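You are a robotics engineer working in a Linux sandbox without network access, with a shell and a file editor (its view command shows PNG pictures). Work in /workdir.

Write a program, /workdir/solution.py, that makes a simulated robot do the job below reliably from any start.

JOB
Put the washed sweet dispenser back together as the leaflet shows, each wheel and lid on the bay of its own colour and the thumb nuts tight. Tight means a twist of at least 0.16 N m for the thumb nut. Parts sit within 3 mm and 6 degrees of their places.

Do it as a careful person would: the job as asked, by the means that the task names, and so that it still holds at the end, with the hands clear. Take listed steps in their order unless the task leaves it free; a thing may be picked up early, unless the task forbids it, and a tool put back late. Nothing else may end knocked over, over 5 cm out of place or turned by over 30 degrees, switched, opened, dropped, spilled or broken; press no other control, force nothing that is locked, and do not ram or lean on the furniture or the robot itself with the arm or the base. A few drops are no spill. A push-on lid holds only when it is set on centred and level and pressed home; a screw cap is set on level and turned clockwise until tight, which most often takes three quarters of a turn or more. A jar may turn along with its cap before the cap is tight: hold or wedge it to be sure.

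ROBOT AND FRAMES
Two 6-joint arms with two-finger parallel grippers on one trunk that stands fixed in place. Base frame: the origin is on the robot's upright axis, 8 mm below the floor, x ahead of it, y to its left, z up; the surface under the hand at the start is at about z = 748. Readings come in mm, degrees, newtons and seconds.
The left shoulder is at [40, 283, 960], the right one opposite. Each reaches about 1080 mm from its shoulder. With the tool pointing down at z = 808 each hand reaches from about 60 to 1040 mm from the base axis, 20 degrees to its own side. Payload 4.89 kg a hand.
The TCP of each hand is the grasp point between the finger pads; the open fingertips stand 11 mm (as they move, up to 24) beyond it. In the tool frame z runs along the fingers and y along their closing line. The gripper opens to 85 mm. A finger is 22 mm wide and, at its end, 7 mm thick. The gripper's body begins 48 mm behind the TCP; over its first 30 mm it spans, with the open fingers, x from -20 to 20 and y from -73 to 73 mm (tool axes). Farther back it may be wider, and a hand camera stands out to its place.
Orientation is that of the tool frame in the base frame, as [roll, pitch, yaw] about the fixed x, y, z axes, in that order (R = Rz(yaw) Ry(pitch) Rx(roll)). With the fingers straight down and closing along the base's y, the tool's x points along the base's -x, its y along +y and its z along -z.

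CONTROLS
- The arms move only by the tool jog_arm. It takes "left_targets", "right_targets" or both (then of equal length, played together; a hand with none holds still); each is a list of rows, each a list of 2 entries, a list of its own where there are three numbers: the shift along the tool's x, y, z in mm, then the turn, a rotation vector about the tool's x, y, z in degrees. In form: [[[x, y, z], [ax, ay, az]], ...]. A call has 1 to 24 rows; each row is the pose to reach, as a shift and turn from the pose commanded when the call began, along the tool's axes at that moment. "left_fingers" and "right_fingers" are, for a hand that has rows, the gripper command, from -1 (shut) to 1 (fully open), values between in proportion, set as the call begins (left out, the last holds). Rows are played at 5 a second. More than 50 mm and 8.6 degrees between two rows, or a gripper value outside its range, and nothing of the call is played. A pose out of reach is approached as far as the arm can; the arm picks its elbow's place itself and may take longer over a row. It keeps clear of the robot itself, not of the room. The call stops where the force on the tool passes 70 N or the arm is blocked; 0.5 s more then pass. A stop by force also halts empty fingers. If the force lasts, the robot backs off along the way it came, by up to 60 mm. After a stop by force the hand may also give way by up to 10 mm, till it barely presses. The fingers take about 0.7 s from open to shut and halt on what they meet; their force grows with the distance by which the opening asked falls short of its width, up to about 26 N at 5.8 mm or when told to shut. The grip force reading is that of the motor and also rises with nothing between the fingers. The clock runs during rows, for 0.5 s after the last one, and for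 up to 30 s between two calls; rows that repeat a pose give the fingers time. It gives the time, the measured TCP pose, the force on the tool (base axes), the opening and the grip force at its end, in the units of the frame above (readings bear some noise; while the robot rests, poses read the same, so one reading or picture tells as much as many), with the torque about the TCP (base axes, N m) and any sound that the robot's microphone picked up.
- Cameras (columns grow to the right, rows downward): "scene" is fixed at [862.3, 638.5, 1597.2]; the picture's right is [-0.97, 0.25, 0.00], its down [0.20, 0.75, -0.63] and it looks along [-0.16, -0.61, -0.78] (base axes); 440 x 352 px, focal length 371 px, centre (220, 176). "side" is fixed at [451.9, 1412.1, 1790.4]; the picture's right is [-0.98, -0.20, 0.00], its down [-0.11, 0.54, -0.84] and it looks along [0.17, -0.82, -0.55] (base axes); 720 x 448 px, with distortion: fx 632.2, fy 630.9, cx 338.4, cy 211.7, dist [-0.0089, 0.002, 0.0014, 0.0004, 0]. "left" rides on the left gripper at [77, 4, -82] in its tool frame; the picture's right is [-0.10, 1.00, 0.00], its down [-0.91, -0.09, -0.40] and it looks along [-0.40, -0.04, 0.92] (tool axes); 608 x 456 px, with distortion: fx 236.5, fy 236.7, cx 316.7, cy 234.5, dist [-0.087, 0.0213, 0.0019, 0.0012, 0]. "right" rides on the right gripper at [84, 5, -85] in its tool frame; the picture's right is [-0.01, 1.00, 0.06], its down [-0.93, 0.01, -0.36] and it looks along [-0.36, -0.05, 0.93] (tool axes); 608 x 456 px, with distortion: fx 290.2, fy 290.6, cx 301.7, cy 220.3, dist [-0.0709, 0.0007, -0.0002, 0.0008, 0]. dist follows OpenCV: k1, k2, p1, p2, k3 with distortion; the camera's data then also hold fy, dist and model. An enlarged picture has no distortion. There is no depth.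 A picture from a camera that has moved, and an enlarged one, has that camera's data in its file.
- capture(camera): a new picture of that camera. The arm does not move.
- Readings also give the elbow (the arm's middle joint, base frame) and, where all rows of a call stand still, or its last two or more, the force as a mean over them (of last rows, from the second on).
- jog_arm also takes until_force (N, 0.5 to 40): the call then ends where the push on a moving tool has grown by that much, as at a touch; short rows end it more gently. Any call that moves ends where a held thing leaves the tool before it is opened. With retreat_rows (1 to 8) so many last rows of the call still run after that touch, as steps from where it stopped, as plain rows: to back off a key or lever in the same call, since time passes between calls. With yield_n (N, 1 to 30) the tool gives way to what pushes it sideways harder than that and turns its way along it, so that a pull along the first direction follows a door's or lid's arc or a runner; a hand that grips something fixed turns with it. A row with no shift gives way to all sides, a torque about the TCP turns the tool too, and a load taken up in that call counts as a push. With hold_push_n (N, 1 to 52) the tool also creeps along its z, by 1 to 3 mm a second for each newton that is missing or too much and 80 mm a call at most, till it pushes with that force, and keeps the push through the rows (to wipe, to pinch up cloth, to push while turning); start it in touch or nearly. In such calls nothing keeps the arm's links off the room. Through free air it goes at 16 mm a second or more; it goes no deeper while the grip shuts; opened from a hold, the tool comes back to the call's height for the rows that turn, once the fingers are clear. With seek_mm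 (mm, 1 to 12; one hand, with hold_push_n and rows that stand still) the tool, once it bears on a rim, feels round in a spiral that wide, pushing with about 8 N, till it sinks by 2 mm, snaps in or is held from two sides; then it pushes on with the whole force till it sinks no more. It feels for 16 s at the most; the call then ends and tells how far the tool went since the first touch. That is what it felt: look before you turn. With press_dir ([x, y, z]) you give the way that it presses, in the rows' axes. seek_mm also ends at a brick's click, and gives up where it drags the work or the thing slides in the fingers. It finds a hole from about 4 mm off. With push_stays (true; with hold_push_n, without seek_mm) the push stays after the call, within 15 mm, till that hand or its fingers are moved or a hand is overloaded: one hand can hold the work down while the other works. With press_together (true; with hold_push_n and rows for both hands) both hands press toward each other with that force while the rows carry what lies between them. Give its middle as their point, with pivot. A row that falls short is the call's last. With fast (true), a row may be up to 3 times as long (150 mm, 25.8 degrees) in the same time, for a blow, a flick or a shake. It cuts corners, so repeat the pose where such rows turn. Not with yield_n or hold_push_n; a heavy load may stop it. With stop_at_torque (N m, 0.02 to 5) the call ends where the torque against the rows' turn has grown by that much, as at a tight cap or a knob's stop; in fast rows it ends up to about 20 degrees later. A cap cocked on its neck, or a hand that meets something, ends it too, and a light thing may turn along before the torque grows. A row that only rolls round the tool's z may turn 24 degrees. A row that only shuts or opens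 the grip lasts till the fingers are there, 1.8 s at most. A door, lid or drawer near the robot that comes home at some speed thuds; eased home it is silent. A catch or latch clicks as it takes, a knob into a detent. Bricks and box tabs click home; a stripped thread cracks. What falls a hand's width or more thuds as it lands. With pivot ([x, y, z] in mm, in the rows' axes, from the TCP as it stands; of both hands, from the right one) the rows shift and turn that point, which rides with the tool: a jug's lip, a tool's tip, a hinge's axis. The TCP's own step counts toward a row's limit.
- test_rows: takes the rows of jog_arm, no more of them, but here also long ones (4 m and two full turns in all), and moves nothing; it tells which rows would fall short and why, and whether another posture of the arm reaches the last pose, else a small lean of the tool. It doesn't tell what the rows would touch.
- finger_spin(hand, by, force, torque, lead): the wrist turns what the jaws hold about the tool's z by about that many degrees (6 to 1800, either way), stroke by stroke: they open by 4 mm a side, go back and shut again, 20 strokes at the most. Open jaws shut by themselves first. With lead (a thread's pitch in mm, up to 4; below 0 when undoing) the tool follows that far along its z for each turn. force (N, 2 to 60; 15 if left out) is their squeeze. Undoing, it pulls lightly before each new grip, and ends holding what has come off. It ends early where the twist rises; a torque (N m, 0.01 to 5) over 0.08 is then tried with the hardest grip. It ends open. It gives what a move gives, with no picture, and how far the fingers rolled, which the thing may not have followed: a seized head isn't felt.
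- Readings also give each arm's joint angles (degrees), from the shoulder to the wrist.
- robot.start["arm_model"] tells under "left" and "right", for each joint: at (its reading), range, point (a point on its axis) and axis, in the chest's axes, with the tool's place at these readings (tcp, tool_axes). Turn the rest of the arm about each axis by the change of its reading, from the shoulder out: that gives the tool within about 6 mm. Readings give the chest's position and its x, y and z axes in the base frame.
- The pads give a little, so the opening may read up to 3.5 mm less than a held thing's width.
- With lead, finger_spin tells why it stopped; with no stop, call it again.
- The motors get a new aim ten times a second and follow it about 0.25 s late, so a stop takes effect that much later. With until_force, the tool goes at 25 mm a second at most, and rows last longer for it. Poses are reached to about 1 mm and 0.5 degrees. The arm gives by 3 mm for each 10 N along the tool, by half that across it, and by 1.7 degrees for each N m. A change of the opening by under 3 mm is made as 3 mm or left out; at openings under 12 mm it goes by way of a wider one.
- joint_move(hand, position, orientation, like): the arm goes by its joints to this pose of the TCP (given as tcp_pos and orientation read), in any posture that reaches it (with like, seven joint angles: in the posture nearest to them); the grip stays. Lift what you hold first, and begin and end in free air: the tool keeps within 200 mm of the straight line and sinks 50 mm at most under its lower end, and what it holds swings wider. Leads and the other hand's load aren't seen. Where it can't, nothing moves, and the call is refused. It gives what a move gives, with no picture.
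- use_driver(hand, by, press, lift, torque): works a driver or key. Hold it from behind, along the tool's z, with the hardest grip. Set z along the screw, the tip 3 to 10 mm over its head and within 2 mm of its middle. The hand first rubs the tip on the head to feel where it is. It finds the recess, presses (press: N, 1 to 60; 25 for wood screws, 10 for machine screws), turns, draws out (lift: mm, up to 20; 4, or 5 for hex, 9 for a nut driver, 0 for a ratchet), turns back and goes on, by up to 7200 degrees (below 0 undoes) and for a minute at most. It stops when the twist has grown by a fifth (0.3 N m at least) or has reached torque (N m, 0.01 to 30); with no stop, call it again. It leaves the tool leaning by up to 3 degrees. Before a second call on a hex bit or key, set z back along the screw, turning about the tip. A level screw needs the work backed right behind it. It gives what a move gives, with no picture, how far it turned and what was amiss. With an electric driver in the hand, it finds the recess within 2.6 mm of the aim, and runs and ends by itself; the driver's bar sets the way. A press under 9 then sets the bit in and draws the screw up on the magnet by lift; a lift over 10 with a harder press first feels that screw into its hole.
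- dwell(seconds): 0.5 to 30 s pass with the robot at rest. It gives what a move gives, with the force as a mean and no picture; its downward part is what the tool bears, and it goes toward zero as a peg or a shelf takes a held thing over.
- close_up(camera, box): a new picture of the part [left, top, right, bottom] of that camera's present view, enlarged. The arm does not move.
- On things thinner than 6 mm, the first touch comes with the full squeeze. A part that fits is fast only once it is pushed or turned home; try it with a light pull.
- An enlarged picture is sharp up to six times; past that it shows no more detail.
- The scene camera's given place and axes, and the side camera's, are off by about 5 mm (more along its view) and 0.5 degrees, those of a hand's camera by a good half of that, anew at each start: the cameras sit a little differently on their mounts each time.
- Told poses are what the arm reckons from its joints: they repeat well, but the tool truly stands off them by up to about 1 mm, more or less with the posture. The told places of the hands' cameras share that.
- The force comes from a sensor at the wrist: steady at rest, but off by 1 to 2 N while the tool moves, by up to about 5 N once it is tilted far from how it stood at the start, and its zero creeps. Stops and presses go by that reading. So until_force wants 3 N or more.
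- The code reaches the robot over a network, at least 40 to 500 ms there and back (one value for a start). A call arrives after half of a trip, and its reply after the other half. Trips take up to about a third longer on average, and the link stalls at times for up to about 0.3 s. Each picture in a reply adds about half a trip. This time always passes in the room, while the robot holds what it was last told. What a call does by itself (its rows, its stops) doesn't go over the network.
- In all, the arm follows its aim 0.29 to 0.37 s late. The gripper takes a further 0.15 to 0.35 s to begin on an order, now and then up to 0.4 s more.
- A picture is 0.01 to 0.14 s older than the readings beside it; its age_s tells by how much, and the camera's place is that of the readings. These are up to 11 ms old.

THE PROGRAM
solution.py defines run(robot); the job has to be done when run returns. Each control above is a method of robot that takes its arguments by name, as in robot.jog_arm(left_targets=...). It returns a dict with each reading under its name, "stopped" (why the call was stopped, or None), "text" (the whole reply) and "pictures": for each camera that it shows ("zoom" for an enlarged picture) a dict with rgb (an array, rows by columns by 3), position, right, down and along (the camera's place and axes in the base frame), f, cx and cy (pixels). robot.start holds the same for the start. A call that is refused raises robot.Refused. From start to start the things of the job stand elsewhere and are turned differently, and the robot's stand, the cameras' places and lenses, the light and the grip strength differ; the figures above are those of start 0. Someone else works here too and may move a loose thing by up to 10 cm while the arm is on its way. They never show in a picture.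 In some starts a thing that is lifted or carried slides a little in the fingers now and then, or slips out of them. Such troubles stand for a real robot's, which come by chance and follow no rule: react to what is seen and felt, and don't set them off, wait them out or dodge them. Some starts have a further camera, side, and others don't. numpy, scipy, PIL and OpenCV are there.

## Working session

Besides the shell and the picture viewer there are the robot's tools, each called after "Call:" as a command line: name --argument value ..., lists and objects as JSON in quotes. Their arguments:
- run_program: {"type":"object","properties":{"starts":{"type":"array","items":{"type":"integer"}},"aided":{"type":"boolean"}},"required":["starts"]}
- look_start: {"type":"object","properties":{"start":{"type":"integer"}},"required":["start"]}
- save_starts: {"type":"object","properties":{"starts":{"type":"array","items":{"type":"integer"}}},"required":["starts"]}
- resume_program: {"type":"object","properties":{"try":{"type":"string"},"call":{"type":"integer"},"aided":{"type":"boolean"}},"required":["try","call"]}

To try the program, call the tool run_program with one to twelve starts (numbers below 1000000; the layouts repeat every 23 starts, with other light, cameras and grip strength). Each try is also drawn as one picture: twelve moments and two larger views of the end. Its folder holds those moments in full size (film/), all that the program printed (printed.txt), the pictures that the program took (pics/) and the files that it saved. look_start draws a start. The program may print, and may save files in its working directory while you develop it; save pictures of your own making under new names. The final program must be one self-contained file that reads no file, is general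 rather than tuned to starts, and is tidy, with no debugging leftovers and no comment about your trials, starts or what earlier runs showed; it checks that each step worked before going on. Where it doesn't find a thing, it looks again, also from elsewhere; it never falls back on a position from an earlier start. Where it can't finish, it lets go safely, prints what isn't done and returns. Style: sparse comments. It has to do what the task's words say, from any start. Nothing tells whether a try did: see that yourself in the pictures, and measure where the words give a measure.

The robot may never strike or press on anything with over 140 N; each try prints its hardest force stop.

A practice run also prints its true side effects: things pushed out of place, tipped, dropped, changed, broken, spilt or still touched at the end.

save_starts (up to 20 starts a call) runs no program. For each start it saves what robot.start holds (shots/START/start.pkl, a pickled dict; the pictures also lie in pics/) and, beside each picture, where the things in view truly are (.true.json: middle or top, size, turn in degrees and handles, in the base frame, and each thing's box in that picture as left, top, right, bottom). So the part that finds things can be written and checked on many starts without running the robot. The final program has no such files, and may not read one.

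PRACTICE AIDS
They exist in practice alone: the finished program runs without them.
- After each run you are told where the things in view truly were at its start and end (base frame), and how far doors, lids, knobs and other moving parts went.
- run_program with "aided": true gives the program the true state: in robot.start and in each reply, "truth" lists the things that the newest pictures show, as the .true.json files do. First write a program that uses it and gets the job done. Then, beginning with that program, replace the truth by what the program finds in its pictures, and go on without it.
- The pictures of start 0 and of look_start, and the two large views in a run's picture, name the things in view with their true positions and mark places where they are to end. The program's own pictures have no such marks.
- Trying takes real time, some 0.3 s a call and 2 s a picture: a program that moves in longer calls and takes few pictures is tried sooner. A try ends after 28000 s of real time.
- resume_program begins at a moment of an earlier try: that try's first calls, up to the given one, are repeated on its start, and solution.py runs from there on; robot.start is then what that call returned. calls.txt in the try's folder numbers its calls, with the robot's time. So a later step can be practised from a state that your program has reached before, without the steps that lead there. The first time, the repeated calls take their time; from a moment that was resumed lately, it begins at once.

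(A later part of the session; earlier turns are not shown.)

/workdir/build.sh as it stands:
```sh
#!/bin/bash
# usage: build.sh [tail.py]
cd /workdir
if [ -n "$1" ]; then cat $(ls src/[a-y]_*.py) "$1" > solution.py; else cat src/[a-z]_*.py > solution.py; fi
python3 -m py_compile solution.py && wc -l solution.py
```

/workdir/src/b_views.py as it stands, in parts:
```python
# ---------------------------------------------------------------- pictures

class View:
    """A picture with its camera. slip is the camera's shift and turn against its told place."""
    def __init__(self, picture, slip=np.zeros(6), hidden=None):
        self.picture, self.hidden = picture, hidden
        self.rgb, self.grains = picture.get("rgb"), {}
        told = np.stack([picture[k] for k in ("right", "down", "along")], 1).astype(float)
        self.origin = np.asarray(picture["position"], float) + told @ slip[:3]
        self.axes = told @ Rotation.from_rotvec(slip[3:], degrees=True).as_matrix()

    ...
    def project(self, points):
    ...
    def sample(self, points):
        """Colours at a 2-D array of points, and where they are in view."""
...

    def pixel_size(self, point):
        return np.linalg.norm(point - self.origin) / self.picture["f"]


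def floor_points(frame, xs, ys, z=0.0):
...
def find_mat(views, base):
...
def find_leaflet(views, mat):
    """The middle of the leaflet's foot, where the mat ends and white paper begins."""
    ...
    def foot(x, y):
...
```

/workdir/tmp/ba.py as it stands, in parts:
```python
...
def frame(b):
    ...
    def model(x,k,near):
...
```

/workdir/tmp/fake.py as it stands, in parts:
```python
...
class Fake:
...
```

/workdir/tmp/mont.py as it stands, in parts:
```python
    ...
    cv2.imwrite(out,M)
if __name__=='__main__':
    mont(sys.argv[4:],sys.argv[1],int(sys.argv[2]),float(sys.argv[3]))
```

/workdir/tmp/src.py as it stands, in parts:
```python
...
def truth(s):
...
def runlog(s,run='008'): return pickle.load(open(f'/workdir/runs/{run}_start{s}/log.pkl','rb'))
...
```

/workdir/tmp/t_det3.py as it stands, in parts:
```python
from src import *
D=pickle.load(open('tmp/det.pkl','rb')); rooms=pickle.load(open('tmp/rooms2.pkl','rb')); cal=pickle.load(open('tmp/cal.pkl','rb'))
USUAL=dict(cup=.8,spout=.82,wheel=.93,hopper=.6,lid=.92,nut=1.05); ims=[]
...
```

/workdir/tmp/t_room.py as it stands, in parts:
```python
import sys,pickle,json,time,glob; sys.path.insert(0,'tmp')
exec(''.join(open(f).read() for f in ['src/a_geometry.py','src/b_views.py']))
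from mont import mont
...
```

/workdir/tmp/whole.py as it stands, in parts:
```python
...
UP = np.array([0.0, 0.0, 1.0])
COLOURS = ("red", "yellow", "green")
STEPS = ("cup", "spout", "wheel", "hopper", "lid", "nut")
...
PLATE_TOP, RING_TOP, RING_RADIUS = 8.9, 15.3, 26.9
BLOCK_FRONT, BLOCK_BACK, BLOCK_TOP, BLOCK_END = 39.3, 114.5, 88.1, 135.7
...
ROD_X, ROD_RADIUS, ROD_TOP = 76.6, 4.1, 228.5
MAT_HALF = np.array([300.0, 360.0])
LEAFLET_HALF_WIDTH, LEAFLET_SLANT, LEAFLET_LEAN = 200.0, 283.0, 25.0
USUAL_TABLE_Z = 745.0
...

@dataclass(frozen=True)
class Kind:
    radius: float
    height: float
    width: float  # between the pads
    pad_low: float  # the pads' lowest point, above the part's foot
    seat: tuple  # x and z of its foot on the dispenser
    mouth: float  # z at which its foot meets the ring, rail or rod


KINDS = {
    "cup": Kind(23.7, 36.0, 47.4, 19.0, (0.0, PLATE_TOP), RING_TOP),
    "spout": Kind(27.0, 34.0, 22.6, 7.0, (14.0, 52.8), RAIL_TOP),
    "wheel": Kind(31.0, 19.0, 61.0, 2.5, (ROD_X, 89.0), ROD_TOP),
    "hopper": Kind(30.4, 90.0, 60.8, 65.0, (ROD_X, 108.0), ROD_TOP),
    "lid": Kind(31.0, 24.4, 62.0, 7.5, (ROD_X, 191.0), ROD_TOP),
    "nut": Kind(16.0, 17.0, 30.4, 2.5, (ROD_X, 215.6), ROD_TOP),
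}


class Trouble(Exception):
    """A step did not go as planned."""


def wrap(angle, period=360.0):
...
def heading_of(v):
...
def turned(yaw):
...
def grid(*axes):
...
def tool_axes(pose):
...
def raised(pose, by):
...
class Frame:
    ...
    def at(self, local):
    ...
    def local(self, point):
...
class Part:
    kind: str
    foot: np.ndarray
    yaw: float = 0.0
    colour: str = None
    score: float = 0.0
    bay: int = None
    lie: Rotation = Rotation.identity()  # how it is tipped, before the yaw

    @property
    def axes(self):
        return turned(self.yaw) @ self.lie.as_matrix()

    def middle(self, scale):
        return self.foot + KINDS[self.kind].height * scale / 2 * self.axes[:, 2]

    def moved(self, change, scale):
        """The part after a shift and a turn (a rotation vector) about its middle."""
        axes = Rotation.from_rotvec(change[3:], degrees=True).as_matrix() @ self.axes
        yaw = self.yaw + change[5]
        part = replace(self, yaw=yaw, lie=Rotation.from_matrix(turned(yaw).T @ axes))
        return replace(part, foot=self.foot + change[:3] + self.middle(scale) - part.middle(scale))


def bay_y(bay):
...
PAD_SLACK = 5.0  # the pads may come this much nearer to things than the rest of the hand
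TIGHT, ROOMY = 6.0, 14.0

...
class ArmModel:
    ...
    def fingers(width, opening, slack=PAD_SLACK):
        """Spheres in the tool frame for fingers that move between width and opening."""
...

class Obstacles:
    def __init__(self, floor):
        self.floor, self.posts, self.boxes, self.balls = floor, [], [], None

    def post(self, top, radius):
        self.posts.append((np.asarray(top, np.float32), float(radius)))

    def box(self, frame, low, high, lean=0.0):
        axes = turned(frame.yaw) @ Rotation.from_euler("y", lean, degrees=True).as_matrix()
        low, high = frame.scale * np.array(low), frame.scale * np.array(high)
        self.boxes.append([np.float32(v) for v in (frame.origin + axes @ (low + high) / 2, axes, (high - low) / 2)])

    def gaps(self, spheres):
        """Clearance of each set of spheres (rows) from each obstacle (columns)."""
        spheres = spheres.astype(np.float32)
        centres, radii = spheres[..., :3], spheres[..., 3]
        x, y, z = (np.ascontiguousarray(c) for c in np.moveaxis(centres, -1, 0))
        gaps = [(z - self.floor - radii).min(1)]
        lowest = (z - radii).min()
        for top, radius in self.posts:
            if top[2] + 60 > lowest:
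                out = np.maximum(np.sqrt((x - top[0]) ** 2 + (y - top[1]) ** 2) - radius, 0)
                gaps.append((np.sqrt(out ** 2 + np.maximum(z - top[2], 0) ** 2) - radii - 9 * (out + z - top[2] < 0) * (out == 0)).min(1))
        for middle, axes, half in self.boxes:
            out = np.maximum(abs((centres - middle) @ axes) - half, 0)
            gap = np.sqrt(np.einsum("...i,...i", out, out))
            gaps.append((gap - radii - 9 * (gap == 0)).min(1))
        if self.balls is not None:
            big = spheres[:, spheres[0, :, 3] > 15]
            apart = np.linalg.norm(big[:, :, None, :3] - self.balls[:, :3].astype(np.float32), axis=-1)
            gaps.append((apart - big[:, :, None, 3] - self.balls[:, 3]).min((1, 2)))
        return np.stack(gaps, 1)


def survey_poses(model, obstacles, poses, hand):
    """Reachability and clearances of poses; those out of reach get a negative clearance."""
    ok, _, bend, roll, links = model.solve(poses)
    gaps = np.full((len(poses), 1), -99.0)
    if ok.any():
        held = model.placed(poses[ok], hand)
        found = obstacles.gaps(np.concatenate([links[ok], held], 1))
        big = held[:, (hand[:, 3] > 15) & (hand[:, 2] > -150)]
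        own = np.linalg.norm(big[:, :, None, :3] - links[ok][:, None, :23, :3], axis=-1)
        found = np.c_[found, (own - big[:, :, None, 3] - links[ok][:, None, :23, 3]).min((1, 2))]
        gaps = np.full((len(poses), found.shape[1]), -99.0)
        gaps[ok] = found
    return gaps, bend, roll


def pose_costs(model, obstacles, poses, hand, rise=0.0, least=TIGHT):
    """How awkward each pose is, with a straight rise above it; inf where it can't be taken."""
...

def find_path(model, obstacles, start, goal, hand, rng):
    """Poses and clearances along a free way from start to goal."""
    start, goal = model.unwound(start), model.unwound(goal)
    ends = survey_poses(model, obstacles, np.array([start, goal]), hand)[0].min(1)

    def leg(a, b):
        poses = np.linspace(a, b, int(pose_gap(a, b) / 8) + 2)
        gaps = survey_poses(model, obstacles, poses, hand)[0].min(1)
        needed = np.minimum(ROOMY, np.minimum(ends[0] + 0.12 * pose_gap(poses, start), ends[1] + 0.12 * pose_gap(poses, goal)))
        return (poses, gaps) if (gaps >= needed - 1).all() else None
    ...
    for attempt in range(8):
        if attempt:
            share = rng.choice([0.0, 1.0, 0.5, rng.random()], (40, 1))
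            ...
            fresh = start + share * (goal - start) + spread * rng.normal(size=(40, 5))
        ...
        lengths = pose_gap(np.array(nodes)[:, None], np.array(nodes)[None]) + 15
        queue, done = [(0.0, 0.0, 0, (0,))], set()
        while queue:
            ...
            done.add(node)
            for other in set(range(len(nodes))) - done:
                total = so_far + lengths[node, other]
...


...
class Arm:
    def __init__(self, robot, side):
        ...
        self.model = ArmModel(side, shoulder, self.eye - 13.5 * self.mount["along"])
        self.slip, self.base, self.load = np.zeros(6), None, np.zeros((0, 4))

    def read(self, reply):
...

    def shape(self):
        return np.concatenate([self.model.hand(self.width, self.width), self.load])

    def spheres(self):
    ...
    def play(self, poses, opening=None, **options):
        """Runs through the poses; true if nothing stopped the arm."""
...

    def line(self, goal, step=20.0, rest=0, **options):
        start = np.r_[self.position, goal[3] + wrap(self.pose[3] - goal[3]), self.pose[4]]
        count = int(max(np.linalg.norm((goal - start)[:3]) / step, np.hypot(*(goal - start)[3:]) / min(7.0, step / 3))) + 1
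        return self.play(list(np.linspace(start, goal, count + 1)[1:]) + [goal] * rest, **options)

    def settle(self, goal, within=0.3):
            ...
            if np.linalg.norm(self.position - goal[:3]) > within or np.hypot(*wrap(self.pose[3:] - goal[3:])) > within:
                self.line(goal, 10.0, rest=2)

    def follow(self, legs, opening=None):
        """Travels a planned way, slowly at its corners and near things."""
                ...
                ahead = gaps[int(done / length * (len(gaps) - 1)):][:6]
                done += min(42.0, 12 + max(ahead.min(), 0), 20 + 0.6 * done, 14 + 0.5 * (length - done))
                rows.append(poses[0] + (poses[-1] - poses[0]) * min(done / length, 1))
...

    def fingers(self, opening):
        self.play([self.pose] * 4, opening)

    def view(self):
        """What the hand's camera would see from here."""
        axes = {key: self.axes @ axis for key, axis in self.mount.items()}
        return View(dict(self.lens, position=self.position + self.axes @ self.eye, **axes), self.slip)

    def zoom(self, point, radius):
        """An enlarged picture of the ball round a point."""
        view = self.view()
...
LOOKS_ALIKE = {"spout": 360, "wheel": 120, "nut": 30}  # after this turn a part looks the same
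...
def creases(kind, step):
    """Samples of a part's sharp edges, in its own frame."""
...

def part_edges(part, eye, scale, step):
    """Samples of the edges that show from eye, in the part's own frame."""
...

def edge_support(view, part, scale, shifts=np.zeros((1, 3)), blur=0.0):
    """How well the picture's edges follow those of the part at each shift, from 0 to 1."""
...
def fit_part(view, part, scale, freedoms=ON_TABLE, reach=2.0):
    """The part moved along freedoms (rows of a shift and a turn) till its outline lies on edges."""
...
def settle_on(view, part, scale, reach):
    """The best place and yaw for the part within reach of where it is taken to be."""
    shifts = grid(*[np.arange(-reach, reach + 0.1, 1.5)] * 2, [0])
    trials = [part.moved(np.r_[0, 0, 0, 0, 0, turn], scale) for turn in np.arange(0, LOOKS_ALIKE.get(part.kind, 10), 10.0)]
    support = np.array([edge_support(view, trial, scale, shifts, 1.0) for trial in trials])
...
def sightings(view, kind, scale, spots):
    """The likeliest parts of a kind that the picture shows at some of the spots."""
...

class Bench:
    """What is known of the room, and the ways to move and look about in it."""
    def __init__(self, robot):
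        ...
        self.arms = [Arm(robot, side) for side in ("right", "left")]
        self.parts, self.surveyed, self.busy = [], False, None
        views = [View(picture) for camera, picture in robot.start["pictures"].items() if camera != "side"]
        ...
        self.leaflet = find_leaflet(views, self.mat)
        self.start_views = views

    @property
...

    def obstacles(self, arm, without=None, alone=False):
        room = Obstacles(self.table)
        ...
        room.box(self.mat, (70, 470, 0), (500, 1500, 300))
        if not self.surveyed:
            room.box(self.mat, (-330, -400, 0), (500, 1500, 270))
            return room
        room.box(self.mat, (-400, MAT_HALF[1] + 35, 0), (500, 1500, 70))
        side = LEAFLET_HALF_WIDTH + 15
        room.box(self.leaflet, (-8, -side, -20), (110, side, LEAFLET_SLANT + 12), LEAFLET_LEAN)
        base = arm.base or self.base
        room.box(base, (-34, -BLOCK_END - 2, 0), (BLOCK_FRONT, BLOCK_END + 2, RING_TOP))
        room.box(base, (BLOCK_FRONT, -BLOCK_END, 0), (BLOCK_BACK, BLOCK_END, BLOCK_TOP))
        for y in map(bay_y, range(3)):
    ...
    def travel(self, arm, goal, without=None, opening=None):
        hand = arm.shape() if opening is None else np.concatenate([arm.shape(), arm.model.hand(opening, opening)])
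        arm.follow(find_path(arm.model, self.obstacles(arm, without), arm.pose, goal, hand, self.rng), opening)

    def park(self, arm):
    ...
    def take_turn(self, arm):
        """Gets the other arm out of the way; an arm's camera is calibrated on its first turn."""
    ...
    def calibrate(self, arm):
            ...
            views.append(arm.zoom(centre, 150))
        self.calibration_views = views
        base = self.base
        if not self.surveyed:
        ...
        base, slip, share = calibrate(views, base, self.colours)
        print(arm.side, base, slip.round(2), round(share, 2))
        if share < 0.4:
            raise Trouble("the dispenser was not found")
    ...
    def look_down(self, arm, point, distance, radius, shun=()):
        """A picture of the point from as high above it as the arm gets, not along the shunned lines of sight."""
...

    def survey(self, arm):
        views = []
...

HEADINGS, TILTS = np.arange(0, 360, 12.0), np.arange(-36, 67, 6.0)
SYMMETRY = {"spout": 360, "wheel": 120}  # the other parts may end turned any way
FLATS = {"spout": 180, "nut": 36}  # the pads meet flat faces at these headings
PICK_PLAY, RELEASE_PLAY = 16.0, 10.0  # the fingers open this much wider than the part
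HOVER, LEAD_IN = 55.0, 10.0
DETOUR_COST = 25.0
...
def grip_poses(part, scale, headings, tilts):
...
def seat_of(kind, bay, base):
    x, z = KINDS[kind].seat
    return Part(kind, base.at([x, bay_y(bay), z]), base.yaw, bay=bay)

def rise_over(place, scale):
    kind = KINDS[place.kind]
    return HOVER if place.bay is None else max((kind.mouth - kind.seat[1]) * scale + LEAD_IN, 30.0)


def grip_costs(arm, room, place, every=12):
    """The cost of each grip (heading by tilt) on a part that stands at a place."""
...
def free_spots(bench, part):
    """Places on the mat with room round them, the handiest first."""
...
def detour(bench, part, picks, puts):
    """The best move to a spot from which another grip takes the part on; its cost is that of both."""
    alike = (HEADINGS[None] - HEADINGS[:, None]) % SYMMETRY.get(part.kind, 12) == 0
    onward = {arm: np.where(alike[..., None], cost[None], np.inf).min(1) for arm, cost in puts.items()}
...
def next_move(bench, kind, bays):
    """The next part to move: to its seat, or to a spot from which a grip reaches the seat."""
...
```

```bash
cd /workdir && python3 - <<'E'
p='src/a_geometry.py'; t=open(p).read()
a=t.index("@dataclass(frozen=True)"); b=t.index("class Trouble")
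t=t[:a]+'''@dataclass(frozen=True)
class Kind:
    radius: float
    height: float
    width: float  # between the pads
    pad_low: float  # the pads' lowest point, above the part's foot
    seat: tuple  # x, z and yaw of its foot on the dispenser
    mouth: float  # z at which its foot meets the ring, block or rod
    proof: float  # the edge support from which it counts as seen


KINDS = {
    "cup": Kind(23.9, 36.0, 47.4, 19.0, (0.0, PLATE_TOP, 0), RING_TOP, 0.48),
    "spout": Kind(27.0, 33.8, 22.4, 7.0, (14.3, 52.8, 0), BLOCK_TOP, 0.55),
    "wheel": Kind(31.2, 19.1, 61.4, 2.5, (ROD_X, 88.7, 30), ROD_TOP, 0.67),
    "hopper": Kind(30.2, 90.3, 60.4, 65.0, (ROD_X, 107.8, 0), ROD_TOP, 0.35),
    "lid": Kind(30.7, 24.3, 61.4, 7.5, (ROD_X, 190.9, 0), ROD_TOP, 0.73),
    "nut": Kind(16.0, 17.1, 30.8, 2.5, (ROD_X, 215.3, 0), ROD_TOP, 0.72),
}


'''+t[b:]
open(p,'w').write(t)

p='src/b_views.py'; t=open(p).read()
t=t.replace('''    def pixel_size(self, point):''','''    def hide(self, corners):
        """Marks what a convex body covers."""
        if ((corners - self.origin) @ self.axes[:, 2] > 0).all():
            cv2.fillConvexPoly(self.hidden, cv2.convexHull(self.project(corners).round().astype(np.int32)), 1)

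    def pixel_size(self, point):''')
t+='''def find_clutter(views, mat, parts):
    """Boxes in the mat's frame round what stands on the next table, and round what no view showed of it."""
    xs, ys = np.arange(-298, 300, 4.0), np.arange(MAT_HALF[1] + 10, 600, 4.0)
    points = floor_points(mat, xs, ys)
    bare = np.zeros(points.shape[:2], bool)
    for view in views:
        rgb, seen = view.sample(points)
        if seen.mean() > 0.05:
            ratio = (rgb + 10) / (np.median(rgb[seen], 0) + 10)
            bare |= seen & (ratio.min(-1) > 0.85 * ratio.max(-1)) & (ratio.min(-1) > 0.5)
    for part in parts:
        bare |= np.linalg.norm(points - part.foot, axis=-1) < KINDS[part.kind].radius + 8
    taken = cv2.morphologyEx(np.uint8(~bare), cv2.MORPH_OPEN, np.ones((3, 3), np.uint8), borderValue=0)
    taken[:, -1] = 1
    return [((strip[0] - 6, ys[np.argmax(cells.any(0))] - 12, 0), (strip[-1] + 6, 1500, 70))
            for strip, cells in zip(np.split(xs, 25), np.split(taken, 25))]


'''
open(p,'w').write(t)

p='src/c_space.py'; t=open(p).read()
a=t.index("    def gaps(self, spheres):"); b=t.index("def survey_poses")
t=t[:a]+'''    def gaps(self, spheres):
        """Clearance of each set of spheres (rows) from each obstacle (columns), up to FAR."""
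        spheres = spheres.astype(np.float32)
        centres, radii = spheres[..., :3], spheres[..., 3]
        middles = centres.mean(1)
        bounds = (np.linalg.norm(centres - middles[:, None], axis=-1) + radii).max(1)
        gaps = np.full((len(spheres), len(self.shapes) + 2), FAR)
        gaps[:, 0] = (centres[..., 2] - self.floor - radii).min(1)
        for column, distance in enumerate(self.shapes, 2):
            near = distance(middles) < bounds + FAR
            if near.any():
                away = distance(centres[near])
                gaps[near, column] = (away - radii[near] - 9 * (away == 0)).min(1)
        big = spheres[:, spheres[0, :, 3] > 15]
        if self.balls is not None and big.size:
            apart = np.linalg.norm(big[:, :, None, :3] - self.balls[:, :3].astype(np.float32), axis=-1)
            gaps[:, 1] = (apart - big[:, :, None, 3] - self.balls[:, 3]).min((1, 2))
        return gaps


'''+t[b:]
a=t.index("class Obstacles:"); b=t.index("    def gaps(self, spheres):")
t=t[:a]+'''class Obstacles:
    """A floor, shapes given by their distance functions, and the other arm's spheres."""

    def __init__(self, floor):
        self.floor, self.shapes, self.balls = floor, [], None

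    def post(self, top, radius):
        def distance(points):
            x, y, z = np.moveaxis(points - np.float32(top), -1, 0)
            return np.sqrt(np.maximum(np.sqrt(x * x + y * y) - float(radius), 0) ** 2 + np.maximum(z, 0) ** 2)

        self.shapes.append(distance)

    def box(self, frame, low, high, lie=Rotation.identity()):
        axes = np.float32(turned(frame.yaw) @ lie.as_matrix())
        low, high = frame.scale * np.array(low), frame.scale * np.array(high)
        middle, half = np.float32(frame.origin + axes @ (low + high) / 2), np.float32((high - low) / 2)

        def distance(points):
            out = np.maximum(abs((points - middle) @ axes) - half, 0)
            return np.sqrt(np.einsum("...i,...i", out, out))

        self.shapes.append(distance)

'''+t[b:]
t=t.replace("TIGHT, ROOMY = 6.0, 14.0","TIGHT, ROOMY, FAR = 6.0, 14.0, 40.0")
t=t.replace("found = obstacles.gaps(np.concatenate([links[ok], held], 1))","found = np.minimum(obstacles.gaps(links[ok]), obstacles.gaps(held))")
t=t.replace('''def find_path(model, obstacles, start, goal, hand, rng):
    """Poses and clearances along a free way from start to goal."""''','''def find_path(model, obstacles, start, goal, hand, rng, mat=None):
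    """Poses and clearances along a free way from start to goal, over the mat where one is given."""''')
t=t.replace('''        queue, done = [(0.0''','''        if mat is not None and attempt < 4:
            lengths[:, 2:][:, (abs(mat.local(np.array(nodes)[2:, :3])[:, :2]) > MAT_HALF - 40).any(1)] = np.inf
        queue, done = [(0.0''')
t=t.replace("            for other in set(range(len(nodes))) - done:","            for other in set(np.flatnonzero(np.isfinite(lengths[node]))) - done:")
open(p,'w').write(t)

p='src/d_arm.py'; t=open(p).read()
t=t.replace("done += min(42.0, 12 + max(ahead.min(), 0)","done += min(32.0, 10 + max(ahead.min(), 0)")
t=t.replace("self.slip, self.base, self.load = np.zeros(6), None, np.zeros((0, 4))","self.slip, self.base, self.grasp = np.zeros(6), None, None")
t=t.replace('''    def shape(self):
        return np.concatenate([self.model.hand(self.width, self.width), self.load])
''','''    def hold(self, part):
        """Notes where the part sits in the tool frame."""
        self.grasp = replace(part, foot=(part.foot - self.position) @ self.axes, yaw=0.0,
                             lie=Rotation.from_matrix(self.axes.T @ part.axes))

    def held(self):
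        axes = self.axes @ self.grasp.axes
        yaw = heading_of(axes[:, 0])
        return replace(self.grasp, foot=self.position + self.axes @ self.grasp.foot, yaw=yaw,
                       lie=Rotation.from_matrix(turned(yaw).T @ axes))

    def shape(self):
        hand = self.model.hand(self.width, self.width)
        if self.grasp is None:
            return hand
        load = outline_points(self.grasp, self.base.scale)
        return np.concatenate([hand, np.c_[load, np.zeros(len(load))]])
''')
t=t.replace('''    def line(self, goal, step=20.0, rest=0, **options):
        start = np.r_[self.position, goal[3] + wrap(self.pose[3] - goal[3]), self.pose[4]]
        count = int(max(np.linalg.norm((goal - start)[:3]) / step, np.hypot(*(goal - start)[3:]) / min(7.0, step / 3))) + 1
        return self.play(list(np.linspace(start, goal, count + 1)[1:]) + [goal] * rest, **options)
''','''    def line(self, *goals, step=20.0, rest=0, **options):
        rows = [np.r_[self.position, goals[0][3] + wrap(self.pose[3] - goals[0][3]), self.pose[4]]]
        for goal in goals:
            way = goal - rows[-1]
            count = int(max(np.linalg.norm(way[:3]) / step, np.hypot(*way[3:]) / min(7.0, step / 3))) + 1
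            rows.extend(np.linspace(rows[-1], goal, count + 1)[1:])
        return self.play(rows[1:] + rows[-1:] * rest, **options)
''').replace("self.line(goal, 10.0, rest=2)","self.line(goal, step=10.0, rest=2)")
t=t.replace('''        self.play([self.pose] * 4, opening)
''','''        self.play([self.pose] * 4, opening)
        for _ in range(4):
            before = self.width
            if abs(before - opening) < 2:
                break
            self.play([self.pose])
            if abs(self.width - before) < 0.5:
                break
''')
open(p,'w').write(t)

p='src/f_parts.py'; t=open(p).read()
t=t.replace('''def part_edges(part''','''def outline_points(part, scale):
    return part.foot + scale * creases(part.kind, 12.0)[0] @ part.axes.T


def part_edges(part''')
t+='''def distinct(found, scale):
    """The sightings that are proven and don't overlap a better one; the top of a lid looks like a nut."""
    kept = []
    for part in sorted(found, key=lambda part: (part.kind == "nut", KINDS[part.kind].proof - part.score)):
        if part.score > KINDS[part.kind].proof and not any(overlap(part, other, scale) for other in kept):
            kept.append(part)
    return kept


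def overlap(part, other, scale):
    apart = np.linalg.norm((part.middle(scale) - other.middle(scale))[:2])
    return apart < 0.6 * scale * (KINDS[part.kind].radius + KINDS[other.kind].radius)


def find_in_hand(view, part, scale, axes):
    """The held part after any slide along the pads and turn between them."""
    x, y, z = axes.T
    slides = grid(*[np.arange(-12, 12.1, 1.0)] * 2)
    turns = np.arange(-24, 24.1, 3.0)
    trials = [part.moved(np.r_[0, 0, 0, turn * y], scale) for turn in turns]
    support = np.array([edge_support(view, trial, scale, slides @ [x, z], 0.7) for trial in trials])
    support *= 1 - 0.012 * np.hypot(np.linalg.norm(slides, axis=1), turns[:, None] / 2)
    turn, slide = np.unravel_index(np.argmax(support), support.shape)
    freedoms = np.array([np.r_[x, 0, 0, 0], np.r_[z, 0, 0, 0], np.r_[0, 0, 0, y], np.r_[0.3 * y, 0, 0, 0]])
    unmoved = fit_part(view, part, scale, freedoms, 1.5)
    slid = fit_part(view, replace(trials[turn], foot=trials[turn].foot + slides[slide] @ [x, z]), scale, freedoms, 1.5)
    best = slid if slid.score > 1.1 * unmoved.score else unmoved
    return replace(best, foot=best.foot - ((best.foot - part.foot) @ y) * y)


'''
open(p,'w').write(t)

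p='src/g_bench.py'; t=open(p).read()
t=t.replace("self.parts, self.surveyed, self.busy = [], False, None","self.parts, self.clutter, self.surveyed, self.busy = [], [], False, None")
t=t.replace("        self.start_views = views\n","        self.room_views = []\n")
t=t.replace('''    def obstacles(self''','''    @property
    def scale(self):
        return self.base.scale

    def obstacles(self''')
t=t.replace('''            room.box(self.mat, (-330, -400, 0), (500, 1500, 270))
            return room
        room.box(self.mat, (-400, MAT_HALF[1] + 35, 0), (500, 1500, 70))
        side = LEAFLET_HALF_WIDTH + 15
        room.box(self.leaflet, (-8, -side, -20), (110, side, LEAFLET_SLANT + 12), LEAFLET_LEAN)
''','''            room.box(self.mat, (-330, -400, 0), (500, 1500, 270))
            room.box(self.mat, (200, -400, 0), (500, 1500, 310))
            return room
        for low, high in self.clutter:
            room.box(self.mat, low, high)
        side = LEAFLET_HALF_WIDTH + 5
        room.box(self.leaflet, (-4, -side, -20), (110, side, LEAFLET_SLANT + 10), Rotation.from_euler("y", LEAFLET_LEAN, degrees=True))
''')
t=t.replace('''        arm.follow(find_path(arm.model, self.obstacles(arm, without), arm.pose, goal, hand, self.rng), opening)
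''','''        room = self.obstacles(arm, without)
        room.floor += KINDS["hopper"].height * self.scale - TIGHT
        arm.follow(find_path(arm.model, room, arm.pose, goal, hand, self.rng, arm.grasp and self.mat), opening)
''')
t=t.replace("        self.calibration_views = views\n","").replace("        print(arm.side, base, slip.round(2), round(share, 2))\n","")
t=t.replace('''        if not self.surveyed:
            self.base = base
''','''        if not self.surveyed:
            self.base = base
            self.mat.origin[2] = self.table
            self.room_views += [View(view.picture, slip, view.hidden) for view in views]
''')
a=t.index("    def survey(self, arm):")
t=t[:a]+'''    def spot(self, view, near=None):
        """Sightings of loose parts in a view: on the mat and just beside it, or only near a point."""
        spots = self.mat.at(grid(np.arange(-300, 300, 3.0), np.arange(-360, 470, 3.0), [0]))
        if near is not None:
            spots = spots[np.linalg.norm(spots - near, axis=1) < 170]
        view.hide(self.base.at(grid([-34, BLOCK_BACK], [-BLOCK_END, BLOCK_END], [0])))
        view.hide(self.base.at(grid([BLOCK_FRONT, BLOCK_BACK], [-BLOCK_END, BLOCK_END], [BLOCK_TOP])))
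        for part in self.parts:
            if part.bay is not None:
                view.hide(outline_points(part, self.scale))
        x, y, _ = self.base.local(spots).T
        free = (x < -44) | (x > BLOCK_BACK + 10) | (abs(y) > BLOCK_END + 10)
        x, y, _ = self.leaflet.local(spots).T
        free &= (x < -10) | (abs(y) > LEAFLET_HALF_WIDTH + 10)
        return [part for kind in STEPS if self.open_bays(kind) for part in sightings(view, kind, self.scale, spots[free])]

    def open_bays(self, kind):
        return [bay for bay in range(3) if not any(part.kind == kind and part.bay == bay for part in self.parts)]

    def take_stock(self, found):
        """Takes the best sightings as the loose parts; true if none is missing."""
        wanted = [(kind, self.colours[bay] if kind in ("wheel", "lid") else None) for kind in STEPS for bay in self.open_bays(kind)]
        self.parts = [part for part in self.parts if part.bay is not None]
        for part in distinct(found, self.scale):
            if (part.kind, part.colour) in wanted:
                wanted.remove((part.kind, part.colour))
                self.parts.append(part)
        return not wanted

    def survey(self):
        """Finds all loose parts afresh, looking again from other places while any is missing."""
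        arms = sorted(self.arms, key=lambda arm: np.linalg.norm(arm.model.shoulder - self.mat.at([0, 80, 0])))
        found = []
        for round_, (xs, ys, distance) in enumerate(SURVEYS):
            arm, views = arms[round_ % 2], []
            self.take_turn(arm)
            for row, x in enumerate(xs):
                views += [self.look_down(arm, self.mat.at([x, y, 0]), distance, 185) for y in ys[::(-1) ** row]]
            views = [view for view in views if view]
            if not self.surveyed:
                self.mat = find_mat(views, self.base)
                self.leaflet = find_leaflet(views + self.room_views, self.mat)
            found += [part for view in views for part in self.spot(view)]
            complete = self.take_stock(found)
            if round_ == 0:
                self.clutter, self.surveyed = find_clutter(views, self.mat, self.parts), True
            if complete:
                return


'''
t=t.replace('''class Bench:''','''# Where the hands look on the mat (x, y), and from how far, in each round of a search.
SURVEYS = [((-185, 90), (-260, -60, 150, 360), 470), ((-240, -50, 160), (-290, -150, 50, 270), 420),
           ((-200, -20, 200), (-320, -190, 0, 200, 420), 380)]


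class Bench:''')
open(p,'w').write(t)

p='src/h_plan.py'; t=open(p).read()
t=t.replace('FLATS = {"spout": 180, "nut": 36}','FLATS = {"spout": 180, "nut": 30}')
t=t.replace("np.arange(0, 360, 12.0), np","np.arange(0, 360, 10.0), np").replace("every=12","every=10").replace("kind, 12)","kind, 10)")
t=t.replace("HOVER, LEAD_IN = 55.0, 10.0","HOVER, LEAD_IN = 100.0, 20.0")
t=t.replace('''    x, z = KINDS[kind].seat
    return Part(kind, base.at([x, bay_y(bay), z]), base.yaw, bay=bay)''','''    x, z, yaw = KINDS[kind].seat
    return Part(kind, base.at([x, bay_y(bay), z]), base.yaw + yaw, bay=bay)''')
t=t.replace('''    return HOVER if place.bay is None else max((kind.mouth - kind.seat[1]) * scale + LEAD_IN, 30.0)''','''    if place.bay is None:
        return HOVER
    return max(kind.mouth * scale + LEAD_IN, HOVER) - kind.seat[1] * scale''')
open(p,'w').write(t)
E
cat > src/i_work.py <<'E'
# ---------------------------------------------------------------- handling the parts

DEPTH_PLAY = 2.8  # a part that stops this near its seat's height is home
THREAD_PITCH, THREAD_RUN, TIGHT_TORQUE = 1.25, 8.3, 0.26
RETRY_SHIFTS = ((0, 0), (0, 0), (-1.5, 0), (1.5, 0), (0, 1.5), (0, -1.5))


def check_grip(arm):
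    expected = KINDS[arm.grasp.kind].width * arm.base.scale
    if abs(arm.width - expected) > 4:
        raise Trouble(f"the {arm.grasp.kind} is not in the fingers")


def pick(bench, move):
    arm, part, scale = move.arm, move.part, bench.scale
    kind = KINDS[part.kind]

    def grip():
        return grip_poses(part, scale, [move.grip], [move.tilt])[0]

    bench.travel(arm, raised(grip(), HOVER), opening=kind.width * scale + PICK_PLAY)
    for seen in distinct(bench.spot(arm.zoom(part.foot, 170), part.foot), scale):
        if not any(overlap(seen, known, scale) for known in bench.parts):
            raise Trouble(f"a {seen.kind} has been moved")
    if not arm.line(raised(grip(), kind.height - kind.pad_low + 12), step=10, rest=2, until_force=6):
        raise Trouble(f"something is in the way of the {part.kind}")
    seen = settle_on(arm.zoom(part.middle(scale), 85), part, scale, 6.0)
    turn = wrap(seen.yaw - part.yaw, LOOKS_ALIKE.get(part.kind, 1e-6))
    if seen.score < 0.8 * kind.proof or abs(turn) > 16:
        raise Trouble(f"the {part.kind} is not where it was")
    part.foot, part.yaw = seen.foot, part.yaw + turn
    if not arm.line(np.r_[grip()[:2], arm.position[2], grip()[3:]], grip(), step=10, rest=2, until_force=6):
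        raise Trouble(f"the fingers met something by the {part.kind}")
    arm.fingers(0)
    arm.hold(part)
    arm.grasp.foot[1] = 0.0
    check_grip(arm)
    bench.parts.remove(part)
    arm.line(raised(grip(), 10), raised(grip(), HOVER), step=15)
    check_grip(arm)


def look_in_hand(arm):
    part, scale = arm.held(), arm.base.scale
    seen = find_in_hand(arm.zoom(part.middle(scale), 70), part, scale, arm.axes)
    if seen.score > 0.55 * KINDS[part.kind].proof:
        arm.hold(seen)


def placing_pose(arm, goal, heading):
    """The tool's pose that stands the held part upright at the goal."""
    up = arm.grasp.axes[:, 2]
    pose = np.r_[0, 0, 0, heading, np.degrees(np.arctan2(up[0], -up[2]))]
    pose[:3] = goal.foot - tool_axes(pose) @ arm.grasp.foot
    return pose


def lower(bench, arm, goal, heading):
    """Sets the held part down by touch, till it stops at the goal's height."""
    scale, kind = bench.scale, KINDS[goal.kind]
    ahead, left, _ = np.c_[turned(arm.base.yaw).T, np.zeros((3, 2))]
    rise = rise_over(goal, scale)
    seated = goal.bay is not None
    stop = THREAD_RUN * scale if seated and goal.kind == "nut" else 0.0
    bench.travel(arm, raised(placing_pose(arm, goal, heading), rise))
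    for forward, aside in RETRY_SHIFTS:
        check_grip(arm)
        look_in_hand(arm)
        pose = placing_pose(arm, goal, heading)
        entry = pose + forward * ahead + aside * left - 1.5 * ahead * (seated and goal.kind == "spout")
        mouth = max((kind.mouth - kind.seat[1] - 12) * scale, stop) if seated else 0.0
        arm.settle(raised(entry, rise))
        arm.line(raised(entry, mouth), raised(pose + forward * ahead + aside * left, stop - 5), step=10, until_force=7)
        check_grip(arm)
        if arm.stopped and abs(arm.position[2] - pose[2] - stop) < DEPTH_PLAY:
            return
        arm.line(raised(entry, rise), step=10, rest=1)
    raise Trouble(f"the {goal.kind} did not go into its place")


def let_go(bench, arm, goal):
    arm.fingers(KINDS[goal.kind].width * bench.scale + RELEASE_PLAY)
    bench.parts.append(replace(goal, colour=arm.grasp.colour))
    arm.grasp = None
    arm.line(raised(arm.pose, rise_over(goal, bench.scale)), step=15)


def tighten(arm):
    for _ in range(3):
        arm.read(arm.robot.finger_spin(hand=arm.side, by=1440, force=15, torque=TIGHT_TORQUE, lead=THREAD_PITCH))
        if "rose to the torque" in arm.text:
            return
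    raise Trouble("the nut did not get tight")


def carry_out(bench, move):
    arm, goal = move.arm, move.goal
    bench.take_turn(arm)
    pick(bench, move)
    lower(bench, arm, goal, goal.yaw + move.grip)
    if goal.kind == "nut" and goal.bay is not None:
        tighten(arm)
    let_go(bench, arm, goal)


def back_off(bench):
    """Frees the working hand and lifts it clear; what it still holds is set down on the mat."""
    arm = bench.busy
    if arm.grasp and arm.width > 10 and arm.held().foot[2] > bench.table + 5:
        hand = arm.model.hand(arm.width, arm.width + RELEASE_PLAY)
        options = [(Part(arm.grasp.kind, spot), heading) for spot in free_spots(bench, arm.grasp) for heading in HEADINGS]
        poses = np.array([placing_pose(arm, *option) for option in options])
        goal, heading = options[np.argmin(pose_costs(arm.model, bench.obstacles(arm), poses, hand, HOVER))]
        lower(bench, arm, goal, heading)
        let_go(bench, arm, goal)
    elif arm.grasp:
        arm.fingers(arm.width + RELEASE_PLAY)
        arm.grasp = None
    arm.line(raised(arm.pose, max(bench.table + HOVER + 25 - arm.position[2], 0)), step=10)


E
cat > src/y_run.py <<'E'
# ---------------------------------------------------------------- the job

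def assemble(bench):
    for arm in bench.arms:
        arm.line(raised(arm.pose, max(USUAL_TABLE_Z + 345 - arm.position[2], 0)))
    for arm in bench.by_nearness()[::-1]:
        bench.take_turn(arm)
    bench.survey()
    setbacks = 0
    for kind in STEPS:
        while bench.open_bays(kind):
            try:
                carry_out(bench, next_move(bench, kind, bench.open_bays(kind)))
            except Trouble as trouble:
                setbacks += 1
                if setbacks > 8:
                    raise
                print(f"Looking again: {trouble}.")
                back_off(bench)
                bench.survey()


def run(robot):
    bench = Bench(robot)
    try:
        assemble(bench)
    except (Trouble, robot.Refused) as trouble:
        print(f"Stopped: {trouble}.")
        back_off(bench)
    for arm in bench.arms:
        bench.park(arm)
    missing = [f"{kind} of the {bench.colours[bay]} bay" for kind in STEPS for bay in bench.open_bays(kind)]
    print("Not done: " + ", ".join(missing) if missing else "The dispenser is assembled.")
E
python3 - <<'E'
p='/workdir/src/g_bench.py'; t=open(p).read()
t=t.replace('''        arms = sorted(self.arms, key=lambda arm: np.linalg.norm(arm.model.shoulder - self.mat.at([0, 80, 0])))
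        found = []
''','''        arms, found = self.by_nearness(), []
''').replace('''    def obstacles(self''','''    def by_nearness(self):
        return sorted(self.arms, key=lambda arm: np.linalg.norm(arm.model.shoulder - self.mat.at([0, 80, 0])))

    def obstacles(self''')
open(p,'w').write(t)
E
cat > tmp/t_plan.py <<'E'
from fake import *
import whole
cal=pickle.load(open('tmp/cal.pkl','rb')); rooms=pickle.load(open('tmp/rooms2.pkl','rb')); D=pickle.load(open('tmp/det.pkl','rb'))
def setup(s):
    r=Fake(s); b=Bench(r); T=truth(s); tz=np.mean([p.foot[2] for p in T]); hs=np.mean([p.score for p in T if p.kind=='hopper'])/90
    if s in rooms:
        b.base,b.mat,b.leaflet=[Frame(*f) for f in rooms[s]]; L=runlog(s); side,sv=L['survey']; V=[View(p,cal[s,side][1],h) for p,h in sv]
        T=[t for t in T if t.kind!='nut']+[p for p in distinct([Part(*f[1:]) for f in D[s]],b.scale) if p.kind=='nut'][:3]
        b.clutter=find_clutter(V,b.mat,T)
    else:
        o=r.start['pictures']['scene']['position']; d=b.base.origin+15*UP-o
        b.base=Frame(o+d*(tz+15-o[2])/d[2]-15*UP,b.base.yaw,hs); b.clutter=[((-300,370,0),(-30,1500,70)),((-30,400,0),(300,1500,70))]
        b.mat.origin[2]=b.leaflet.origin[2]=tz
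    for p in T: p.foot[2]=b.table
    for a in b.arms: a.base=b.base
    b.parts=T; b.surveyed=True
    for k in ('wheel','lid'):
        for p,c in zip([p for p in T if p.kind==k],COLOURS):
            m=[f[4] for f in D.get(s,[]) if f[1]==k and np.linalg.norm(f[2]-p.foot)<5]; p.colour=m[0] if m else c
    return r,b
if __name__=='__main__':
  for s in map(int,sys.argv[1:] or range(20)):
    r,b=setup(s); t=time.time(); out=[]
    for k in STEPS:
        for n in range(9):
            bays=b.open_bays(k)
            if not bays or not any(p.kind==k and p.bay is None for p in b.parts): break
            try: m=next_move(b,k,bays)
            except Trouble as e: out.append('FAIL-'+k); break
            b.busy=m.arm; b.parts.remove(m.part); b.parts.append(replace(m.goal,colour=m.part.colour))
            out.append(f"{m.part.kind[0]}{'*' if m.goal.bay is None else m.goal.bay}{m.arm.side[0].upper()}{m.tilt:.0f}:{m.cost:.0f}")
    print(s,round(time.time()-t),' '.join(out),flush=True)
E
export OMP_NUM_THREADS=1 OPENBLAS_NUM_THREADS=1; (python3 tmp/t_plan.py 0 1 2 3 4 5 6 7 8 9 > tmp/o1.txt 2>&1 & sleep 2; python3 tmp/t_plan.py 10 11 12 13 14 15 16 17 18 19 > tmp/o2.txt 2>&1; wait); cat tmp/o1.txt tmp/o2.txt
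```

```text
0 10 c2R-6:1 c1L-6:1 c0L-6:1 s2L-12:6 s1L-12:6 FAIL-spout w2L54:11 w0R54:12 w1R54:14 h2R-12:1 h1L24:2 h0L42:3 l0L-6:2 l1R-6:2 l2R-6:2 n*L-12:18 n2R0:6 n0L18:26
1 10 c2L-6:1 c1L-6:1 c0R-12:1 s1R-12:6 s0R-12:6 FAIL-spout w2R54:10 w*R6:15 w0L54:10 w*R30:16 w1L54:11 h0R-6:1 h1R-6:1 h2R30:5 l1R-6:2 l2R6:2 l0R-12:2 n0R0:6 n1R0:6 n2R0:7
2 8 c2R-6:1 c0L-6:1 c1L-6:1 s0L-12:6 s1L-12:7 s2L-12:8 w0L54:10 w2R60:12 w1L54:13 h0R12:1 h1R-12:1 h2R-18:2 l2R-6:2 l0R-12:2 l1L-18:3 n1L0:6 n2L0:6 n0L0:6
3 7 c2R-6:1 c0R-6:1 c1R-6:1 s2R-12:6 s1R-12:6 s0R-12:7 w2R54:11 w0R60:12 w1R54:12 h2R6:1 h0R6:1 h1R-12:1 l2R-6:2 l1R6:2 l0R6:2 n2R0:6 n*R12:12 n1R0:6 n*R-12:12 n0R0:6
4 7 c1R-6:1 c2R-6:1 c0L-6:1 s2L-12:7 s0L-12:7 s1L-12:7 w0L30:8 w2L30:9 w1L30:11 h2R0:1 h1L24:2 h0L60:17 l0L-12:3 l1L-12:3 l2L24:3 n2R0:6 n1R0:10 n0R30:27
5 10 c0R-6:1 c2R-6:1 FAIL-cup s1R-12:7 s0R-12:8 s*L-12:8 s2L-12:8 w2R30:8 w1R30:9 w0R30:12 h2R0:1 h1R-18:1 h0L36:3 l2L-6:3 l0L-6:3 l1L6:3 n2L0:6 n1L0:6 n*L-12:12 n0R0:6
6 5 c1R-6:1 c2R-6:1 c0R-6:2 s1R-12:6 s2R-12:6 s0R-12:6 w2R54:10 w0L54:11 w1L54:13 h2R-6:1 h0L24:2 h1R24:2 l2R-6:2 l0R6:2 l1L36:4 n0R0:6
7 6 c0R-6:1 c2R-6:1 c1R-12:1 s1R-12:7 s2R-12:7 s0R-6:8 w2R54:13 w1R54:13 w0R54:18 h0R-12:1 h1R-12:1 h2R12:1 l2R6:2 l1R6:2 l0R-12:3 n1R0:6 n2R0:6 n0R0:6
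8 5 c2R-12:1 c0R-12:1 c1R-12:1 s1R-12:7 s2L-12:8 s0L-18:10 w1R30:8 w0R30:8 w2R30:8 h2R6:1 h0L-18:1 h1L36:5 l1L-18:3 l0R-12:3 l2L24:3 n1R0:8
9 7 c0L-6:1 c1R-6:1 c2R-6:1 s2R-12:6 s1R-12:6 s0R-18:8 w2R54:10 w1L54:14 w*L48:21 w0L54:11 h0L-6:1 h1L-6:1 h2R30:2 l1L-6:2 l2R-18:3 l0L18:4 n1L0:6 n0L0:6 n2L0:13
10 9 c2R-6:1 c1R-6:1 c0R-6:3 s2R-12:8 s1R-12:10 s0R-12:6 w0L30:10 w1L30:12 w*R12:14 w2R54:10 h1R0:1 h2R-12:1 h0R24:2 l1R-6:3 l0R-6:3 l2R-6:3 n2R0:6 n1R0:6 n0L0:6
11 8 c1R-12:1 c2L-12:1 c0L-12:1 s2L-12:8 s1L-12:8 s*R-12:9 s0L-12:8 w0L30:8 w2R30:9 w1L30:12 h2L0:1 h1L0:1 h0L12:1 l0L-6:3 l1L-12:4 l2R48:8 n0L0:7 n1L0:8 n*R-12:12 n2L0:7
12 8 c0L-6:1 c1L-6:1 c2L-12:2 s1L-12:6 s0L-12:6 s2R-6:11 w2R54:11 w*L12:15 w0L54:11 w*L12:16 w1L54:12 h2L6:1 h0L-6:1 h1L-12:1 l1L6:2 l2L6:2 l0L-6:2 n0L0:6
13 6 c2R-6:1 c0R-6:1 c1R-6:3 s2R-12:6 s1R-12:6 s0R-12:8 w2R30:8 w0R30:8 w1R30:13 h1R0:1 h0L36:3 h2R42:10 l1R6:2 l0R-6:3 l2L36:4 n2L0:6 n1R0:6 n0R0:6
14 6 c0R-6:1 c1R-6:1 c2R-12:1 s2R-12:6 s1R-12:6 FAIL-spout w2R60:11 w1R54:12 w0R54:14 h2R-12:1 h0L-12:1 h1R-18:2 l0L-6:2 l2R-6:2 l1R-12:2 n0L0:6
15 8 c1L-6:1 c0L-6:1 c2L-6:1 s2L-12:7 s1L-12:7 s*L12:8 s0L-12:8 w0R30:9 w1L54:10 w*L36:15 w2R30:9 h0L0:1 h2L0:1 h1L0:1 l2L6:2 l0L-6:3 l1L12:3 n1R0:6
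16 6 c1L-6:1 c2L-6:1 c0R-12:1 s2R-12:6 s0R-12:8 s1R-12:6 w0L54:11 w1L54:12 w*R12:15 w2R54:10 h0R-6:1 h2R-6:1 h1R-6:1 l1R6:2 l2R6:2 l0R6:2 n0R0:6
17 8 c2R-6:1 c1R-6:1 c0L-6:1 s2L-12:6 s1L-12:6 s0L-12:14 w2R30:10 w0R30:10 w1L54:17 h2L6:1 h1L-6:1 h0L42:4 l2L6:2 l1L6:2 l0L-6:2 n2L0:6 n1L0:6 n0L0:7
18 5 c1R-12:1 c0R-12:1 c2R-12:2 s1R-12:7 s2R-12:7 s0L-12:8 w2L30:8 w1L30:9 w0L48:11 h0L0:1 h1L-6:1 h2R30:2 l2R-12:3 l1R-18:3 l0R24:3 n0L0:7
19 7 c1R-12:1 c0R-12:1 c2R-12:1 s2R-12:7 s1L-12:8 s0L-12:8 w0L30:8 w2L30:8 w*R-18:15 w1R30:9 h0R0:1 h1L-12:1 h2L36:3 l0L-6:3 l2R12:3 l1R6:3 n1L0:7
```

```bash
cd /workdir && cat > tmp/x_trace.py <<'E'


# ---- dev tracing
import time, re, pickle, traceback, builtins
np.set_printoptions(suppress=True, linewidth=200, precision=1)
TR = open('trace.txt', 'w'); ST = dict(n=0, t=0, truth=None, bench=None); REC = []
def tr(*a): builtins.print(f"[{ST['n']} {ST['t']:.0f}s]", *a, file=TR, flush=True)
def print(*a): tr('PRINT', *a); builtins.print(f"[{ST['n']}]", *a)
USUAL = ('time_s', 'tcp_pos', 'orientation', 'contact_force', 'mean force', 'wrist_torque', 'width', 'gripper_force', 'joint angles', 'elbow', 'chest', 'truth', 'picture')
class Spy:
    def __init__(s, r): s.r, s.start, s.Refused = r, r.start, r.Refused
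    def __getattr__(s, name):
        def call(**kw):
            ST['n'] += 1
            rep = getattr(s.r, name)(**kw); ST['t'] = rep.get('time_s', ST['t'])
            if rep.get('truth') and name == 'close_up': ST['truth'] = rep['truth']
            odd = [l for l in rep.get('text', '').split('\n') if l.strip() and not any(u in l.split(':')[0] for u in USUAL)]
            if name != 'close_up':
                side = kw.get('hand') or ('left' if 'left_targets' in kw else 'right')
                if odd or 'until_force' in kw or name != 'jog_arm' or side + '_fingers' in kw:
                    tr('  ', name, side[0], np.array(rep[side + '_tcp_pos']), 'F', np.array(rep[side + '_contact_force']), 'w', rep[side + '_width'], ' | '.join(odd)[:330])
            return rep
        return call
def near_truth(p, scale):
    T = ST['truth']
    if not T: return ''
    T = T['things'] if isinstance(T, dict) else T
    t = min(T, key=lambda t: np.linalg.norm(np.array(t['centre']) - p.middle(scale)))
    d = p.middle(scale) - t['centre']
    return f"err {d} tilt {t.get('tilt')} dyaw {wrap(p.yaw - t['yaw'], 30):.1f}" if np.linalg.norm(d) < 25 else ''
def spy(name, before=None, after=None, owner=None):
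    f = getattr(owner, name) if owner else globals()[name]
    def g(*a, **k):
        if before: before(*a, **k)
        r = f(*a, **k)
        if after: after(r, *a, **k)
        return r
    setattr(owner, name, g) if owner else globals().__setitem__(name, g)
def flat(p): return dict(kind=p.kind, foot=p.foot.copy(), yaw=p.yaw, colour=p.colour, score=p.score, bay=p.bay, lie=p.lie)
def state(b):
    fr = lambda f: f and (f.origin, f.yaw, f.scale)
    return dict(parts=[flat(p) for p in b.parts], base=fr(b.base), mat=fr(b.mat), leaflet=fr(b.leaflet), clutter=b.clutter, colours=b.colours,
                arms={a.side: (a.slip, fr(a.base), a.pose, a.width) for a in b.arms})
def on_move(b, m):
    REC.append(('move', ST['n'], state(b)))
    tr(f"MOVE {m.part.kind} {m.part.colour} {m.part.foot} -> {m.goal.bay} {m.goal.foot} {m.arm.side} grip {m.grip} tilt {m.tilt} cost {m.cost:.0f}")
spy('carry_out', on_move)
def on_hand(r, view, part, scale, axes):
    REC.append(('hand', ST['n'], flat(part), flat(r), scale, axes, np.packbits(view.hidden), view.origin, view.axes))
    tr('  in hand', part.kind, f'{r.score:.2f}', (r.middle(scale) - part.middle(scale)) @ axes, Rotation.from_matrix(axes.T @ r.axes @ part.axes.T @ axes).as_rotvec(degrees=True), near_truth(r, scale))
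spy('find_in_hand', after=on_hand)
def on_settle(r, view, part, scale, reach, *a):
    if reach > 3.5: tr('  seen', part.kind, f'{r.score:.2f}', r.foot - part.foot, near_truth(r, scale))
spy('settle_on', after=on_settle)
def on_lower(r, b, arm, goal, *a):
    h = arm.held(); tr('  down', goal.kind, (h.foot - goal.foot) @ turned(b.base.yaw))
spy('lower', after=on_lower)
def on_survey(r, b, *a, **k):
    ST['bench'] = b; REC.append(('survey', ST['n'], state(b)))
    tr('SURVEY', len(b.parts), b.base, f'leaflet {b.leaflet.scale:.2f}', ' '.join(f"{p.kind[0]}{p.score:.2f}" for p in b.parts if p.bay is None))
spy('survey', after=on_survey, owner=Bench)
plain_run = run
def run(robot):
    try: plain_run(Spy(robot))
    except Exception: print(traceback.format_exc()[-700:])
    finally:
        tr('cpu', time.process_time()); pickle.dump(REC, open('rec.pkl', 'wb')); b = ST['bench']
        if b: builtins.print('rods', [b.base.at([ROD_X, bay_y(i), 0])[:2].round().tolist() for i in range(3)], 'yaw', round(wrap(b.base.yaw - 90)), 'z', [round(seat_of(k, 0, b.base).middle(b.scale)[2]) for k in STEPS])
E
./build.sh tmp/x_trace.py
```

```text
1512 solution.py
```

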